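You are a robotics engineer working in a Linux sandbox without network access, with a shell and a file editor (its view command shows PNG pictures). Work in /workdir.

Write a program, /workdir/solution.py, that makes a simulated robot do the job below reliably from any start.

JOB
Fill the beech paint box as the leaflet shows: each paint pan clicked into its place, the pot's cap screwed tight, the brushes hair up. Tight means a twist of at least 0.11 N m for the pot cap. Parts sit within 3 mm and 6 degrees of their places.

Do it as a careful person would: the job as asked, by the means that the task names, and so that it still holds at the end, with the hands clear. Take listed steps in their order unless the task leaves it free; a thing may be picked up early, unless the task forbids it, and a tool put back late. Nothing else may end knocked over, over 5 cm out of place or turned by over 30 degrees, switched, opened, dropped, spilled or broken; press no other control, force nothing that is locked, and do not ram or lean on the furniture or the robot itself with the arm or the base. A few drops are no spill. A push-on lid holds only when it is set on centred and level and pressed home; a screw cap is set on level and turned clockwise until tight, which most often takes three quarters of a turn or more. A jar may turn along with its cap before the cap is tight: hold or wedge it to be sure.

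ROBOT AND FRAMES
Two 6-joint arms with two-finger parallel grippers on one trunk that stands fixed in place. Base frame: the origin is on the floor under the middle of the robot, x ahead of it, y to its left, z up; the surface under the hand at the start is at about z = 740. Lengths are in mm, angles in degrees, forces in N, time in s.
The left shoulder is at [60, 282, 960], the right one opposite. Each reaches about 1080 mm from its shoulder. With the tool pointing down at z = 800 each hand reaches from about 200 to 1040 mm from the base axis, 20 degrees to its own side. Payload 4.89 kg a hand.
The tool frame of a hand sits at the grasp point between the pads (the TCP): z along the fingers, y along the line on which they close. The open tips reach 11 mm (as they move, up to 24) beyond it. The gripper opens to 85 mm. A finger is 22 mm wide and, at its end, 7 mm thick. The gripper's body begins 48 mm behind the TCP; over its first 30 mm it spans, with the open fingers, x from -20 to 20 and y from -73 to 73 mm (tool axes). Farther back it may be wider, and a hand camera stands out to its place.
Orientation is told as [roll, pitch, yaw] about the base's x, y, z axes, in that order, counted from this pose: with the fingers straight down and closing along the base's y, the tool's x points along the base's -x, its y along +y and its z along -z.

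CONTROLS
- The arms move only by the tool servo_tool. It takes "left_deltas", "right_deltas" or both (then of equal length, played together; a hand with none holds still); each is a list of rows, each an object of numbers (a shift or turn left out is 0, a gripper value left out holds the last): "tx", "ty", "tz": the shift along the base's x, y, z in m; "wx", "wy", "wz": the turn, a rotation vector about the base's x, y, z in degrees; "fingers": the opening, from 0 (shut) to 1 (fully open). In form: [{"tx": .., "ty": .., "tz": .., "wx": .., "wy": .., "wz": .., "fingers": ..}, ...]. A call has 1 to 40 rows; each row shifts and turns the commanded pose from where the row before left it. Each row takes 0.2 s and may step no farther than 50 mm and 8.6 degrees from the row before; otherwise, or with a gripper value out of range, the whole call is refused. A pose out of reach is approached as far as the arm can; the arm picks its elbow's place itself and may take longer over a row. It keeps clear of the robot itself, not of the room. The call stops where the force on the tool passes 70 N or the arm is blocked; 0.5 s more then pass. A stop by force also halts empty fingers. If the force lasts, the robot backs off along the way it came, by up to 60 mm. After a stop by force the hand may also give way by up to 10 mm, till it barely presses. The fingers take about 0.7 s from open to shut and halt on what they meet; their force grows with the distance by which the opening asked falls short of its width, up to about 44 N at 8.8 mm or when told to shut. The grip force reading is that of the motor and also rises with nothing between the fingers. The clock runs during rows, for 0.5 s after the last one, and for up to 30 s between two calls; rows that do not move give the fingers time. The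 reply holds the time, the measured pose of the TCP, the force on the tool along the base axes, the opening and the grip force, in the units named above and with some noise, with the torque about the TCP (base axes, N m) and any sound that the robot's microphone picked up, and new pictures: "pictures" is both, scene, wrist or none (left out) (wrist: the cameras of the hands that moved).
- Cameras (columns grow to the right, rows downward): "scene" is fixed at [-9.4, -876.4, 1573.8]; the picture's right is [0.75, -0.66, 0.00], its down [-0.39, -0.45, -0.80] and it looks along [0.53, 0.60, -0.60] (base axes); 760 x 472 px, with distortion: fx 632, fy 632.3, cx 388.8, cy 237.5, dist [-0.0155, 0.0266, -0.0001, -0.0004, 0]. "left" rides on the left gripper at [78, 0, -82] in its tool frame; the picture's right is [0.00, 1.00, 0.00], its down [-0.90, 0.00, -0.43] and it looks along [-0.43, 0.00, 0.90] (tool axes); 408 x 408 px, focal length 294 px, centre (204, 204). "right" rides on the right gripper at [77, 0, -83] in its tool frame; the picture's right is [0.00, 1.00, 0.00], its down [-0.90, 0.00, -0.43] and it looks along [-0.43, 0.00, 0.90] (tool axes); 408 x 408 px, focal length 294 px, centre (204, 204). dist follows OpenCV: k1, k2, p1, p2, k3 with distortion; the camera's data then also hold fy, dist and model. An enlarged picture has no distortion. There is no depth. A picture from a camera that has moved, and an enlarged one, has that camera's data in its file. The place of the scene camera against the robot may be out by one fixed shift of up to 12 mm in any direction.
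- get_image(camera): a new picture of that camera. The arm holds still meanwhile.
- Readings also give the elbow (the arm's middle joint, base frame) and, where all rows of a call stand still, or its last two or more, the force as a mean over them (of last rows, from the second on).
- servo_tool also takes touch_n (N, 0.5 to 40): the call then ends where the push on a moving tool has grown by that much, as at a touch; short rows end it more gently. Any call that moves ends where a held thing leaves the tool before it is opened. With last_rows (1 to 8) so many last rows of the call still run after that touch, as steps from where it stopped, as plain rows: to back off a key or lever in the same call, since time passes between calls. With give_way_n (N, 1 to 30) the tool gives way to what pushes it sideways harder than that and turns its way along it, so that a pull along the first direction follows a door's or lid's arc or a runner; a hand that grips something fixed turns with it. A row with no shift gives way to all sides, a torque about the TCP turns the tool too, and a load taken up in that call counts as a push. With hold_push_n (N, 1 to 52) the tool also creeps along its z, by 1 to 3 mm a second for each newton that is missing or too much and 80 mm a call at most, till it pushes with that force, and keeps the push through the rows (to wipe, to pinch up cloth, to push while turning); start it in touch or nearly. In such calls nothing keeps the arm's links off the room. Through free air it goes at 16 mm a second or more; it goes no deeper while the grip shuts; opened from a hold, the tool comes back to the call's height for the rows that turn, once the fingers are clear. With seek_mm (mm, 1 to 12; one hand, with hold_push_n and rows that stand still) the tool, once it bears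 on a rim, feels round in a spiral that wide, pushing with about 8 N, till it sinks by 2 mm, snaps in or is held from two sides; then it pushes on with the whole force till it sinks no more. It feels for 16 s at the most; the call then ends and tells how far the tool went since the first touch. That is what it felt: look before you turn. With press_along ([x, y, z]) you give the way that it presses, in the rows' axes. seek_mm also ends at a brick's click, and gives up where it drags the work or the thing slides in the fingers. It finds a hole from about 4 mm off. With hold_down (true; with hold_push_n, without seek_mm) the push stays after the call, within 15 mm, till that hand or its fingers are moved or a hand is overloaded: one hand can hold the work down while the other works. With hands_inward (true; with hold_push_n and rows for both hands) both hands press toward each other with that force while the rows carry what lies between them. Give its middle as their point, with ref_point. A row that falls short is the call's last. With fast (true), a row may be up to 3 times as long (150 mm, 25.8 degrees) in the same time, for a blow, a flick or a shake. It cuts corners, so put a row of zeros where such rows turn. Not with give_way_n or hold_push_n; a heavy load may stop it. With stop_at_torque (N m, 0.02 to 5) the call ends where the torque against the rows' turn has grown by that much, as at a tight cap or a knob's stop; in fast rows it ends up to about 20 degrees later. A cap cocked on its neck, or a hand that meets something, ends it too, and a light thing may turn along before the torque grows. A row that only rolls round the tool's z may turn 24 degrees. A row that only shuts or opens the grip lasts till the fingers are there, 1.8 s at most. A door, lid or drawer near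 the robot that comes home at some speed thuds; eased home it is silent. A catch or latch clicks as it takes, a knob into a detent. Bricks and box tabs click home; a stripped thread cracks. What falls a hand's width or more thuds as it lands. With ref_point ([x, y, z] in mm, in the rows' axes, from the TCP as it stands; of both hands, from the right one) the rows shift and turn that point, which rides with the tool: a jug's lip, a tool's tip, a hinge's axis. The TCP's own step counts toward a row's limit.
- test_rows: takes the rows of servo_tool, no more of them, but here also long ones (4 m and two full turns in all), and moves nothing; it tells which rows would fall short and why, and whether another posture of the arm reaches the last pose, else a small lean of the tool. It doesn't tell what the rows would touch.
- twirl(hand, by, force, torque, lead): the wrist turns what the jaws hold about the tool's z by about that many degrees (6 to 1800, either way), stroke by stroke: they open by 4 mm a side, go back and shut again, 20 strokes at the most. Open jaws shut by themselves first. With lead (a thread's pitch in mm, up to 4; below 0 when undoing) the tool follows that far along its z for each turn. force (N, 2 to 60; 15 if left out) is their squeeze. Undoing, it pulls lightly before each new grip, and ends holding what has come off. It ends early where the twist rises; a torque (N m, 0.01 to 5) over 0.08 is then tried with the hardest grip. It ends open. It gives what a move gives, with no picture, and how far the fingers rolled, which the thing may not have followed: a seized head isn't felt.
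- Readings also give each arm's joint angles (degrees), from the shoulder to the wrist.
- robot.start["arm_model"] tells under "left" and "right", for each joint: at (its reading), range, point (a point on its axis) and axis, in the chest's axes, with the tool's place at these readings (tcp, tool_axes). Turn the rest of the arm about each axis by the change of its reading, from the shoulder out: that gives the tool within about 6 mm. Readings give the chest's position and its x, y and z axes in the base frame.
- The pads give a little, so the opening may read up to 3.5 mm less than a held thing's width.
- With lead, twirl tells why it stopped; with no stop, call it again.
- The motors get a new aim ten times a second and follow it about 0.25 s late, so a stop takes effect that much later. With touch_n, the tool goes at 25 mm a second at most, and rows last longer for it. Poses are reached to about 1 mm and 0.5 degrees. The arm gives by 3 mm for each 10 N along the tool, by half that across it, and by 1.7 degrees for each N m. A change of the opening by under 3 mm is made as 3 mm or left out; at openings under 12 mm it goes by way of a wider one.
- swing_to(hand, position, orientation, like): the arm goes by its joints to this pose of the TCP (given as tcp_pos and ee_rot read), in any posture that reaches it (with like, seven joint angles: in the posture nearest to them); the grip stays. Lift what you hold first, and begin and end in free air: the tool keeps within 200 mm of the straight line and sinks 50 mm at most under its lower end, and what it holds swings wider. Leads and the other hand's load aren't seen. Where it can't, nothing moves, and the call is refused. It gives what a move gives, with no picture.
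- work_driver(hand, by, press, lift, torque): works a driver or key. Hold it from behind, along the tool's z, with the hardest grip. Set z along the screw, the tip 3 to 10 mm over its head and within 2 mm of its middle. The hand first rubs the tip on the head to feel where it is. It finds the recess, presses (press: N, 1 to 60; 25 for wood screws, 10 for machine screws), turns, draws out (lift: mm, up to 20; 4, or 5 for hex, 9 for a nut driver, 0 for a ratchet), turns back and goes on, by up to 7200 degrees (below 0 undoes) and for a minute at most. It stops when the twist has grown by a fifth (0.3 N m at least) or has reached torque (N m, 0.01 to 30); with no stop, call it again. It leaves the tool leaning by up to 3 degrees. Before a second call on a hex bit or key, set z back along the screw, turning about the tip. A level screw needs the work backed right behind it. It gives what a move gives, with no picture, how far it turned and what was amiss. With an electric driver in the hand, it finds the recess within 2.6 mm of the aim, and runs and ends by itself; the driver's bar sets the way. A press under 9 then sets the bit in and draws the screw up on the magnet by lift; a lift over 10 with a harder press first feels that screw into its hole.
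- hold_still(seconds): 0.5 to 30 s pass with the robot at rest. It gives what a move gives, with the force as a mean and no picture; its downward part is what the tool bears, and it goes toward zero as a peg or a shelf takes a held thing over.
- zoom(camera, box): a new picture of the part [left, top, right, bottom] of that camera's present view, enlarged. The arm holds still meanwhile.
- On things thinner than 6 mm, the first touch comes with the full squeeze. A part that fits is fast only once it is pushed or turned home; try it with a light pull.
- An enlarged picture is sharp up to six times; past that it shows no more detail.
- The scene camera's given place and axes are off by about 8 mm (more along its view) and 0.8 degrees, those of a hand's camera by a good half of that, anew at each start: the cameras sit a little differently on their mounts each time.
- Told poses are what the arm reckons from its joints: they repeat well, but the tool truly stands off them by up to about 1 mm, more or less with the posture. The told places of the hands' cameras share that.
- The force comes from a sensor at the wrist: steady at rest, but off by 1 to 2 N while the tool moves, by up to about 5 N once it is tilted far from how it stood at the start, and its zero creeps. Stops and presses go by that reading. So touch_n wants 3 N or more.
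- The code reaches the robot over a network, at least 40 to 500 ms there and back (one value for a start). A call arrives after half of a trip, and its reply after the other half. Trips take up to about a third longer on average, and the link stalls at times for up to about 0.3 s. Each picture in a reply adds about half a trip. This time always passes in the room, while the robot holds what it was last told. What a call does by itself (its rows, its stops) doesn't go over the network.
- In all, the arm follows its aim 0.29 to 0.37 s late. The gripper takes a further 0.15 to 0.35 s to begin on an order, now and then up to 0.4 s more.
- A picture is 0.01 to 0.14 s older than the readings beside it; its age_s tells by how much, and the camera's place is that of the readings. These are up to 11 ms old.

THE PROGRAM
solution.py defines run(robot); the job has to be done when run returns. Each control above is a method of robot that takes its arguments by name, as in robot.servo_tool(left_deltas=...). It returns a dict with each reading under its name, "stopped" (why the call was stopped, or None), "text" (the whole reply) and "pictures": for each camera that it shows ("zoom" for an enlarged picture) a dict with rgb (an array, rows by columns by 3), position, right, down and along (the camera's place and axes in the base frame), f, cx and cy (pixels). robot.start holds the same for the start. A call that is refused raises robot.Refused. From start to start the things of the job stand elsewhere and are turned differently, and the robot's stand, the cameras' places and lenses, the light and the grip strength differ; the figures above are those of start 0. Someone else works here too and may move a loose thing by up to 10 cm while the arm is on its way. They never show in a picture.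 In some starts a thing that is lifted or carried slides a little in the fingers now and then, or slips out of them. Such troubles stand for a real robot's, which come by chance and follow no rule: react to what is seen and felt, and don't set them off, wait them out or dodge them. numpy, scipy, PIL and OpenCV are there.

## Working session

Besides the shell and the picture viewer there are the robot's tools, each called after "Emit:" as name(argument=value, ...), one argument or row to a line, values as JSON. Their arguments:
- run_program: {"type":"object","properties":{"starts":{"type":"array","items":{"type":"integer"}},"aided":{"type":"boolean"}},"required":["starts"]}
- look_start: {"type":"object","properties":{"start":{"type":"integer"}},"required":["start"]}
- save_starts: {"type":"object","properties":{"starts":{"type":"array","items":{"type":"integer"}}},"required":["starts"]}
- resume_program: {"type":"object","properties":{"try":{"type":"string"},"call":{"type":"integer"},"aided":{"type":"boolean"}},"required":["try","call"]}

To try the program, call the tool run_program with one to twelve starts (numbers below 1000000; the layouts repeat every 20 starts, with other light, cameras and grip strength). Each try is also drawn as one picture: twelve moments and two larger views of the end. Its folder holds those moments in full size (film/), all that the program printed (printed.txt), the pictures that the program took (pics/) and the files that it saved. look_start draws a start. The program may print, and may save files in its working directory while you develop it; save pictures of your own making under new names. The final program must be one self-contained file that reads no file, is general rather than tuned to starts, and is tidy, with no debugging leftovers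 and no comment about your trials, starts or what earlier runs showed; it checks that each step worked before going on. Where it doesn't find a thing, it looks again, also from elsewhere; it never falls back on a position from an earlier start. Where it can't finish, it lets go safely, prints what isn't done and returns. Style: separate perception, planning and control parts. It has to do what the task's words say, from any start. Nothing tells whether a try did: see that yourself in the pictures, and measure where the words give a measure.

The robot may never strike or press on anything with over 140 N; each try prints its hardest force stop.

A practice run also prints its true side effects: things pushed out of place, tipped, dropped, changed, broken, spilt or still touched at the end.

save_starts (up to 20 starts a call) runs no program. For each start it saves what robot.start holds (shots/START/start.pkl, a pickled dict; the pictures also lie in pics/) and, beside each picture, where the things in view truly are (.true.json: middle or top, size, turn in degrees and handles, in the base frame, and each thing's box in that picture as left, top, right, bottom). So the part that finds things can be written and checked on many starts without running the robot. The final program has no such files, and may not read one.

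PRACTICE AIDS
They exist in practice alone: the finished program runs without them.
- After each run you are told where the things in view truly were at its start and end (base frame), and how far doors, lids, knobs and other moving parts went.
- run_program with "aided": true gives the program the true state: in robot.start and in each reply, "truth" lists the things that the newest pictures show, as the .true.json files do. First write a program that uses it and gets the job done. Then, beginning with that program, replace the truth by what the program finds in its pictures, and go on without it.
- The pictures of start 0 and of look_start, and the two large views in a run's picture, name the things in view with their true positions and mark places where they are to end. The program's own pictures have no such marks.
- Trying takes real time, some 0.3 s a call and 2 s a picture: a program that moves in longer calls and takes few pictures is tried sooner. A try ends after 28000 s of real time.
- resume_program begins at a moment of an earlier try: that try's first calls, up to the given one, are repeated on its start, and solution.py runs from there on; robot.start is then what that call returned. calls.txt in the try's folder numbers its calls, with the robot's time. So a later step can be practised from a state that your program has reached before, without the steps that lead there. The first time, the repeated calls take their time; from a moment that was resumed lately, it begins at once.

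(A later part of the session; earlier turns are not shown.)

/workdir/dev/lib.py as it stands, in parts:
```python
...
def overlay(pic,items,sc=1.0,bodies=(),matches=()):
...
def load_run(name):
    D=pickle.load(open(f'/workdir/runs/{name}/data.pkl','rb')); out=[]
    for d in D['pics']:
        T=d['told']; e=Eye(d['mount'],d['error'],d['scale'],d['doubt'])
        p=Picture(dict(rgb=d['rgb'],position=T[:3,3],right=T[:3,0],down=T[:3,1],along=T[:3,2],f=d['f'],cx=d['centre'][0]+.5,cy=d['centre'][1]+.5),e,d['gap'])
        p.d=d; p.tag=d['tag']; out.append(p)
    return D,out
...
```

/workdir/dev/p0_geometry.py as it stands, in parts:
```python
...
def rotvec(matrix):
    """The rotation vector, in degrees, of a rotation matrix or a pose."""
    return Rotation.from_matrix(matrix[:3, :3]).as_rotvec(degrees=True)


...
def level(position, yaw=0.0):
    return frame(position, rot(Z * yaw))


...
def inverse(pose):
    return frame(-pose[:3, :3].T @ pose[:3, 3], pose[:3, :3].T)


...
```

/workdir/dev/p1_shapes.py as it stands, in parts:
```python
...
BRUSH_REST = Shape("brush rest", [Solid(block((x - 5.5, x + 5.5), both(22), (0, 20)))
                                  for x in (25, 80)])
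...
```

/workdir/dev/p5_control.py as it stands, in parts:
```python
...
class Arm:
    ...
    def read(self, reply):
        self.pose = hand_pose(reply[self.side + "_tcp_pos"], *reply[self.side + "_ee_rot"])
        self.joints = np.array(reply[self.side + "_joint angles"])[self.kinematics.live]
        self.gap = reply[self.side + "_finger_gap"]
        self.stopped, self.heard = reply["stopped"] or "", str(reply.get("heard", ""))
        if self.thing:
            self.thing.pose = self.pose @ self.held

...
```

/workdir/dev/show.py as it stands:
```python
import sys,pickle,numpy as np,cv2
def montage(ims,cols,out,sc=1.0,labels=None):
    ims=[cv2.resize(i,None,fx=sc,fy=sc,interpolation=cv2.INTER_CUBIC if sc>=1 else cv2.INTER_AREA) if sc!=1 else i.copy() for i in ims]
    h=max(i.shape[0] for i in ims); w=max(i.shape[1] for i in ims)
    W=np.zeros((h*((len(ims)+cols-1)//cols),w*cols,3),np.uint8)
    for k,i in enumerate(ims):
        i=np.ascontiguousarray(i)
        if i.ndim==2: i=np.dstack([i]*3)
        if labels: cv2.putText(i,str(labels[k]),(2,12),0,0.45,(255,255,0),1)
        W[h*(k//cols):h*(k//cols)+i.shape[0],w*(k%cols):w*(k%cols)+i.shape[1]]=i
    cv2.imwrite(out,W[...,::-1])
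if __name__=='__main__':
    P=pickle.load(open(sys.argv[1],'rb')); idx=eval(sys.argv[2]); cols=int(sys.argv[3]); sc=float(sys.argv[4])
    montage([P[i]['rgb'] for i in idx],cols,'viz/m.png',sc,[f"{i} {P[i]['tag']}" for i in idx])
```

View /workdir/viz/m.png

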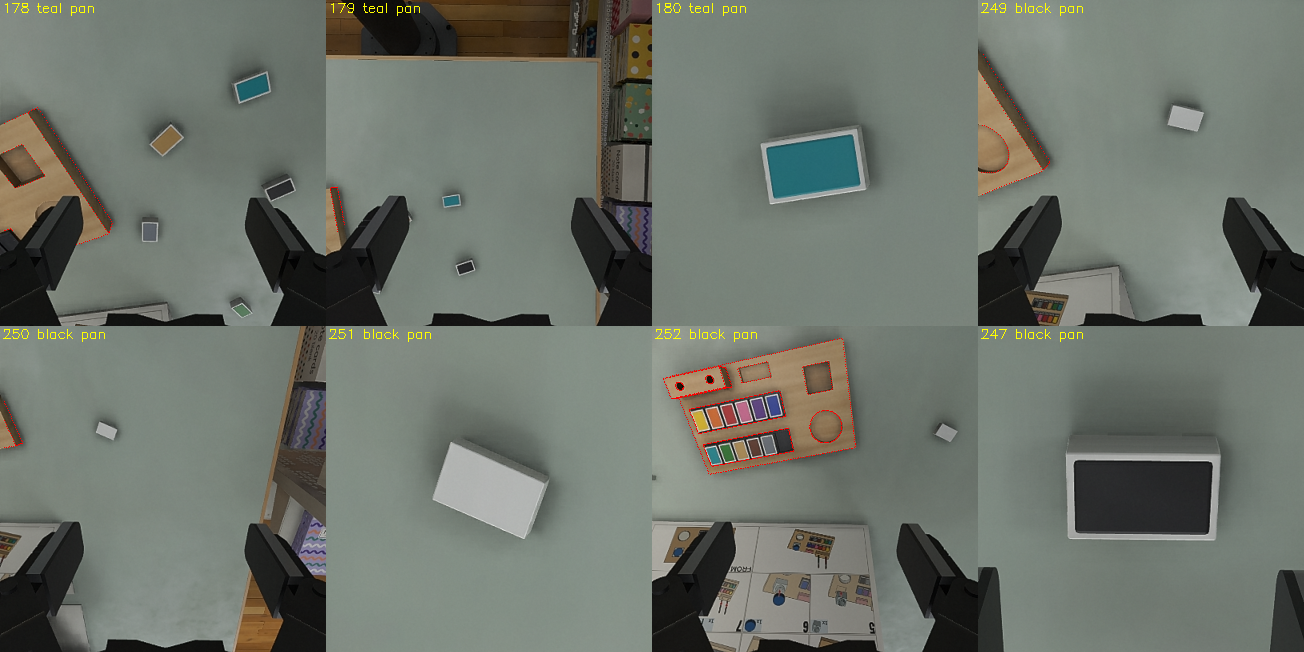

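```bash
cd /workdir; ls runs; cut -c1-230 runs/012_start0/printed.txt | tail -32; grep -n "witness" -B2 -A3 runs/010_start0/printed.txt | cut -c1-200 | head -40
```

```text
002_start0
003_start0
004_start0
005_start0
006_start0
007_start0
007_start1
007_start2
007_start3
007_start4
007_start5
007_start6
007_start7
007_start8
007_start9
008_start0
008_start4
009_start0
009_start1
009_start2
010_start0
010_start1
010_start2
011_start2
012_start0
[]
[832s p0]  [632.7, 83.3, 821.0] [0.3, 0.0, -68.7] F [0.1, 0.2, 0.9] M [-0.02, 0.03, 0.03] gap 33.9 42.9 |  {}
[ 31.2  46.3  73.  119.6  90.1  99.9]
wound [632.8, 83.4, 824.9] [0.1, 0.1, 131.2] F [0.2, 0.2, 0.0] M [-0.01, 0.03, 0.03] gap 33.9 j6 -100.0  
touch [633.0, 83.4, 816.6] [0.1, 0.1, 131.3] F [0.1, 0.1, 1.7] M [-0.01, 0.02, 0.03] gap 33.9 j6 -100.0 stopped in row 7 (right hand): the force on the tool changed by as much as was asked; the commanded pose now lies on the row's
turn 0 0 [632.9, 83.3, 816.5] [0.1, 0.3, 101.6] F [0.4, -0.9, 4.7] M [-0.1, 0.06, 0.05] gap 33.9 j6 -70.3  
turn 0 1 [632.3, 82.9, 814.0] [-0.2, 0.2, 71.5] F [0.9, -1.7, -0.1] M [-0.09, -0.02, 0.05] gap 33.9 j6 -40.2  
turn 0 2 [632.8, 82.7, 813.0] [0.0, 0.2, 41.3] F [-1.4, -2.5, 8.5] M [-0.04, -0.02, 0.05] gap 33.9 j6 -10.1  
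turn 0 3 [632.7, 82.8, 812.8] [0.0, 0.0, 11.5] F [-0.2, -1.1, 4.2] M [-0.05, 0.0, 0.04] gap 33.9 j6 19.7  
turn 0 4 [632.7, 83.1, 812.5] [0.1, -0.1, -18.5] F [-0.2, -1.8, 4.6] M [0.04, -0.02, 0.05] gap 33.9 j6 49.8  
turn 0 5 [632.6, 83.6, 812.1] [0.1, -0.1, -48.7] F [-0.2, -1.3, 4.6] M [-0.04, -0.04, 0.04] gap 33.9 j6 79.9  
turn 0 6 [632.9, 83.8, 811.8] [0.1, -0.2, -78.6] F [-0.3, -1.4, 3.8] M [-0.04, -0.02, 0.05] gap 33.9 j6 109.8  
turn 0 7 [633.0, 83.6, 811.6] [0.2, -0.1, -108.7] F [-0.2, -1.3, 5.8] M [-0.06, 0.05, 0.04] gap 33.9 j6 140.0  
turn 0 8 [632.9, 83.2, 811.4] [0.2, 0.3, -138.6] F [1.1, -0.2, 6.2] M [-0.09, 0.07, 0.05] gap 33.9 j6 169.9  
turn 0 9 [633.0, 83.2, 811.3] [0.2, 0.2, -144.4] F [-0.3, -1.4, 6.2] M [-0.06, 0.04, 0.04] gap 33.9 j6 175.6  
regrip [633.0, 83.3, 808.7] [-0.1, 0.0, 155.4] F [0.0, -0.1, 0.4] M [0.03, 0.02, 0.03] gap 34.4 j6 -124.2  
turn 1 0 [633.1, 83.1, 808.3] [-0.2, -0.1, 125.4] F [-1.0, -1.3, 6.3] M [0.01, 0.02, 0.04] gap 34.4 j6 -94.3  
turn 1 1 [633.2, 83.1, 808.1] [-0.3, -0.1, 95.3] F [1.4, -0.9, 5.7] M [0.04, -0.09, 0.03] gap 34.4 j6 -64.2  
turn 1 2 [633.4, 83.0, 808.1] [-0.1, 0.0, 65.7] F [0.5, -1.8, 4.5] M [-0.07, -0.07, 0.05] gap 34.4 j6 -34.6  
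turn 1 3 [633.4, 82.9, 807.8] [-0.1, -0.1, 35.7] F [0.7, -2.3, 4.4] M [-0.15, -0.11, 0.05] gap 34.4 j6 -4.5  
turn 1 4 [633.4, 82.9, 807.5] [-0.2, -0.1, 5.5] F [0.8, -1.4, 4.1] M [-0.18, 0.0, 0.05] gap 34.4 j6 25.8  
turn 1 5 [633.3, 82.8, 807.2] [-0.1, -0.1, -24.7] F [0.6, -1.9, 6.4] M [-0.22, 0.03, 0.06] gap 34.4 j6 55.9  
turn 1 6 [633.3, 82.7, 807.0] [-0.2, 0.1, -54.4] F [-0.1, -1.3, 5.7] M [-0.14, 0.15, 0.03] gap 34.4 j6 85.5  
turn 1 7 [633.0, 82.8, 806.8] [-0.1, -0.1, -84.6] F [-0.4, -0.3, 4.3] M [-0.03, 0.11, 0.05] gap 34.4 j6 115.8  
turn 1 8 [632.9, 82.7, 806.6] [-0.1, 0.1, -114.2] F [-0.1, -0.1, 4.2] M [-0.02, 0.14, 0.04] gap 34.4 j6 145.3  
turn 1 9 [633.0, 83.0, 806.3] [0.0, 0.0, -144.2] F [-0.8, -0.6, 6.4] M [0.08, 0.21, 0.04] gap 34.4 j6 175.4  
regrip [632.9, 82.9, 805.2] [-0.1, 0.0, 155.6] F [-0.1, -0.5, 3.1] M [0.04, 0.04, 0.01] gap 33.9 j6 -124.5  
turn 2 0 [632.8, 82.7, 805.3] [-0.1, 0.0, 145.6] F [0.7, 0.5, 0.7] M [0.05, 0.02, -0.01] gap 33.9 j6 -114.5 stopped in row 2 (right hand): the torque grew by the amount asked; the commanded pose is now the measured one 
tight 0.2 [633.1, 83.1, 805.2] [-0.1, -0.1, 142.6] F [0.1, -0.2, 2.0] M [0.05, 0.03, 0.01] gap 33.9 j6 -111.5 stopped in row 4 (right hand): the torque grew by the amount asked; the commanded pose is now the measured one 
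tight 0.25 [633.2, 83.1, 805.2] [-0.1, -0.1, 140.4] F [0.7, -0.3, 1.8] M [0.04, 0.07, 0.01] gap 33.9 j6 -109.3 stopped in row 4 (right hand): the torque grew by the amount asked; the commanded pose is now the measured one 
tight 0.3 [633.0, 82.9, 805.2] [-0.1, -0.1, 138.1] F [0.5, 0.1, 1.9] M [0.01, 0.02, 0.01] gap 33.9 j6 -106.9 stopped in row 4 (right hand): the torque grew by the amount asked; the commanded pose is now the measured one 
105-[337s p125] load 0.59 0.8 212 [-0.15  0.96 -0.06] [-0.06  0.26  0.08]
106-[344s p127] box 0.86 1535 [ 1.26 -0.51  0.56 -0.08 -0.11 -0.13]
107:[344s p128] witness 0.86 [212, 77] [ 0.09 -0.69  0.28 -0.13 -0.39 -0.09]
108-[344s p128] miss [ 0.09  0.58 39.92 -0.12 -0.41 -0.01]
109-[347s p130] box 0.92 684 [ 0.08  0.08  0.04 -0.05 -0.01  0.03]
110-[347s p130] load 0.63 0.82 212 [ 0.47 -0.33 -0.08] [-0.01 -0.65 -0.02]
111-[347s p132] box 0.84 1252 [ 1.19 -0.59  0.3  -0.08 -0.04 -0.22]
112:[347s p133] witness 0.84 [212, 45] [ 0.39  0.31 -0.13 -0.12  0.21  0.1 ]
113-[347s p133] miss [ 0.46 -0.36 -0.04  0.11  0.2   0.07]
114-[353s p135] box 0.91 689 [ 0.07  0.03 -0.    0.01  0.   -0.04]
115-[353s p135] load 0.6 0.8 212 [-0.03 -0.11 -0.12] [ 0.02 -0.22 -0.05]
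116-[353s p137] box 0.85 1256 [ 1.11 -0.61  0.33 -0.1  -0.04 -0.17]
117:[353s p138] witness 0.81 [212, 47] [-0.04  0.12 -0.01 -0.04  0.13  0.16]
118-[353s p138] miss [ 0.1   0.06 -0.14  0.06  0.33  0.26]
119-[357s p138] touch at 1.9 [679.4, -27.4, 791.0] [-0.2, -0.1, -78.7] F [0.3, 0.2, 1.1] M [-0.04, 0.01, 0.02] gap 30.1 43.7 | stopped in row 4 (left hand): the force on the tool changed by as much as
120-[359s p140] box 0.92 707 [-0.16 -0.04 -0.03 -0.01  0.    0.03]
--
124-[362s p142] load 0.61 0.81 212 [-0.03 -0.45 -0.12] [-0.04 -0.3   0.05]
125-[362s p144] box 0.85 1241 [ 1.31 -0.64  0.49 -0.12 -0.05 -0.2 ]
126:[362s p145] witness 0.85 [212, 44] [-0.22  0.42 -0.16 -0.01  0.2  -0.04]
127-[362s p145] miss [-0.57 -0.59 -0.83 -0.35  0.23 -0.31]
128-[366s p147] box 0.93 700 [-0.05 -0.09  0.08 -0.03 -0.01 -0.01]
129-[366s p147] load 0.6 0.81 212 [-0.16  0.13 -0.18] [-0.04 -0.4   0.04]
130-[366s p149] box 0.83 1263 [ 1.29 -0.56  0.44 -0.08 -0.02 -0.18]
131:[366s p150] witness 0.82 [212, 59] [-0.25 -0.14 -0.02 -0.05 -0.46 -0.2 ]
132-[366s p150] miss [ 0.35  0.02  0.58 -0.08 -0.62  0.01]
133-[371s p152] box 0.91 695 [-0.07 -0.04  0.11 -0.   -0.02 -0.02]
134-[371s p152] load 0.6 0.8 212 [ 0.05 -0.04 -0.16] [ 0.03 -0.66 -0.06]
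135-[371s p154] box 0.84 1259 [ 1.43 -0.5   0.26 -0.08 -0.03 -0.16]
136:[371s p155] witness 0.8 [212, 43] [0.03 0.04 0.14 0.06 0.06 0.14]
137-[371s p155] miss [0.01 0.15 0.13 0.08 0.16 0.17]
138-[375s p155] touch at 1.6 [679.3, -27.8, 790.8] [-0.2, -0.1, -78.7] F [0.3, 0.3, 1.5] M [-0.09, -0.01, 0.0] gap 30.1 44.2 | stopped in row 4 (left hand): the force on the tool changed by as much as
139-[378s p155] press [679.2, -27.8, 789.7] [-0.1, 0.0, -78.7] F [-0.8, 0.3, 1.4] M [0.0, -0.16, 0.0] gap 30.1 43.7 | stopped in row 7 (left hand): the force on the tool changed by as much as was aske
--
187-[482s p185] load 0.6 0.83 212 [0.63 0.96 0.89] [-0.01  0.21  0.07]
188-[490s p187] box 0.85 1311 [ 1.23 -0.32  0.6   0.12 -0.07 -0.18]
189:[490s p188] witness 0.87 [212, 52] [ 0.    0.9  -1.97  0.23  0.32  0.14]
190-[490s p188] miss [ 0.16  1.31 36.78  0.17  0.05  0.21]
191-[493s p190] box 0.92 620 [-0.15  0.46 -0.05  0.09  0.09  0.04]
192-[493s p190] load 0.64 0.83 212 [ 0.04 -0.24  0.11] [-0.02 -0.65  0.06]
```

```bash
cd /workdir; cat > dev/t20.py <<'E'
exec(open('dev/lib.py').read())
D,P=load_run('010_start0')
for i in range(60,328,9):
    p=P[i]; d=p.d; print(i,d['side'],d['tag'],np.r_[p.tool[:3,3]-d['tcp'][:3,3],rotvec(p.tool@inverse(d['tcp']))],d['tcp'][:3,3])
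E
python3 dev/t20.py; cat dev/t19.py; cat runs/010_start0/truth*.txt 2>/dev/null | head; ls runs/010_start0
```

```text
60 right  [ 0.26 -0.05  0.24  0.17 -0.07  0.02] [ 639.  -149.7 1045.6]
69 left yellow pan [ 0.05 -0.38 -0.14 -0.01 -0.06  0.03] [846.6 403.3 768.3]
78 left orange pan [ 0.25 -0.06 -0.33  0.05  0.1   0.07] [687.5 -72.6 835.2]
87 left orange pan [ 0.61 -0.33 -0.19  0.15 -0.   -0.03] [686.9 -71.9 798. ]
96 left orange pan [ 0.38 -0.1  -0.54  0.08 -0.02 -0.02] [688.5 -72.3 796.3]
105 left red pan [ 0.46 -0.31 -0.41  0.04  0.04  0.04] [531.1  -0.9 769. ]
114 left red pan [ 0.46  0.19 -0.2   0.15  0.03  0.02] [683.7 -51.3 795.5]
123 left pink pan [ 0.49  0.05 -0.24  0.04 -0.07 -0.06] [678.3 -27.9 834.9]
132 left pink pan [ 0.56  0.3  -0.12  0.11  0.02 -0.04] [679.5 -27.4 795.1]
141 left pink pan [ 0.05  0.03 -0.24  0.12  0.05 -0.03] [680.2 -28.3 794.3]
150 left pink pan [ 0.22 -0.29 -0.23  0.12  0.03 -0.06] [679.5 -27.6 795.3]
159 left purple pan [ 0.61  0.12 -0.65  0.04 -0.05  0.  ] [674.7  -6.2 833.7]
168 left blue pan [ 0.4  -0.    0.17  0.14  0.03 -0.01] [670.6  17.  794.5]
177 left teal pan [ 0.07 -0.47  0.05 -0.02 -0.04 -0.04] [563.7 420.6 768.7]
186 right teal pan [ 0.69  0.1   0.19  0.16 -0.15 -0.1 ] [ 748.3 -256.1  965.7]
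195 left green pan [ 0.43  0.16 -0.13  0.05  0.    0.05] [922.4 289.1 769.3]
204 left beige pan [ 0.59 -0.14 -0.2   0.12  0.01 -0.05] [737.5 -39.8 833.7]
213 left brown pan [ 0.72  0.11 -0.29  0.1  -0.02  0.06] [733.4 -18.5 835. ]
222 left brown pan [ 0.18  0.02 -0.38  0.13  0.02  0.03] [733.5 -16.8 795.4]
231 left brown pan [ 0.14  0.13 -0.54  0.15  0.01  0.03] [733.6 -18.2 795.9]
240 left grey pan [ 1.45 -0.23 -0.4   0.18 -0.04 -0.13] [727.5   4.4 834.7]
249 left black pan [ 0.23 -0.25 -0.1   0.03  0.07  0.01] [721.7 245.4 879. ]
258 right black pan [-0.13  0.05 -0.32  0.01 -0.31 -0.05] [ 710.1  -80.9 1045.3]
267 right eraser [ 0.69  0.13 -0.4   0.21  0.23 -0.02] [625.7  -8.5 793.5]
276 right dish [ 0.83  0.39 -0.27  0.13  0.07  0.01] [ 656.1 -217.1  767.8]
285 left dish [ 0.38 -1.76  0.41  0.04 -0.19  0.07] [606.4 250.7 945.9]
294 right pot [ 0.72  0.43  0.02  0.11  0.04 -0.02] [ 883.6 -343.9  777.3]
303 right cap [ 0.49  0.15 -0.34  0.06  0.06  0.01] [ 592.  -333.6  764.8]
312 left cap [ 0.12 -1.35  0.92 -0.21 -0.18  0.14] [626.3 265.5 973.5]
321 left cap [ 0.12 -1.35  0.92 -0.21 -0.18  0.14] [626.3 265.5 973.5]
exec(open('dev/lib.py').read())
D,P=load_run(sys.argv[1]); last=None
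for i in eval(sys.argv[2]):
    p=P[i]; d=p.d
    v=P6(inverse(d['tcp'])@p.tool)
    if d['side']=='left' and (last is None or abs(d['tcp']-last).max()>0): print(i,p.tag,d['tcp'][:3,3],v, 'base',p.tool[:3,3]-d['tcp'][:3,3]); last=d['tcp']
calls.txt
data.pkl
film
film.png
pics
printed.txt
solution.py
```

```bash
cd /workdir; cat > dev/t21.py <<'E'
exec(open('dev/lib.py').read())
D,P=load_run('010_start0')
idx=[i for i,p in enumerate(P) if p.d['point'] is not None and abs(p.d['point'][2]-756)<2.5 and p.d['point'][1]<-200 and p.d['point'][0]>730 and p.d['point'][0]<830]
print(idx)
rest=level((*D['things']['green brush'][:2,3],740),np.degrees(np.arctan2(*D['things']['green brush'][1::-1,2])))
ims=[overlay(P[i],[(BRUSH_REST,rest)],1.5) for i in idx[-6:]]
montage(ims,3,'viz/m.png',1,labels=[str(i) for i in idx[-6:]])
E
python3 dev/t21.py
```

```text
[59, 62, 64, 65, 66, 67, 325]
```

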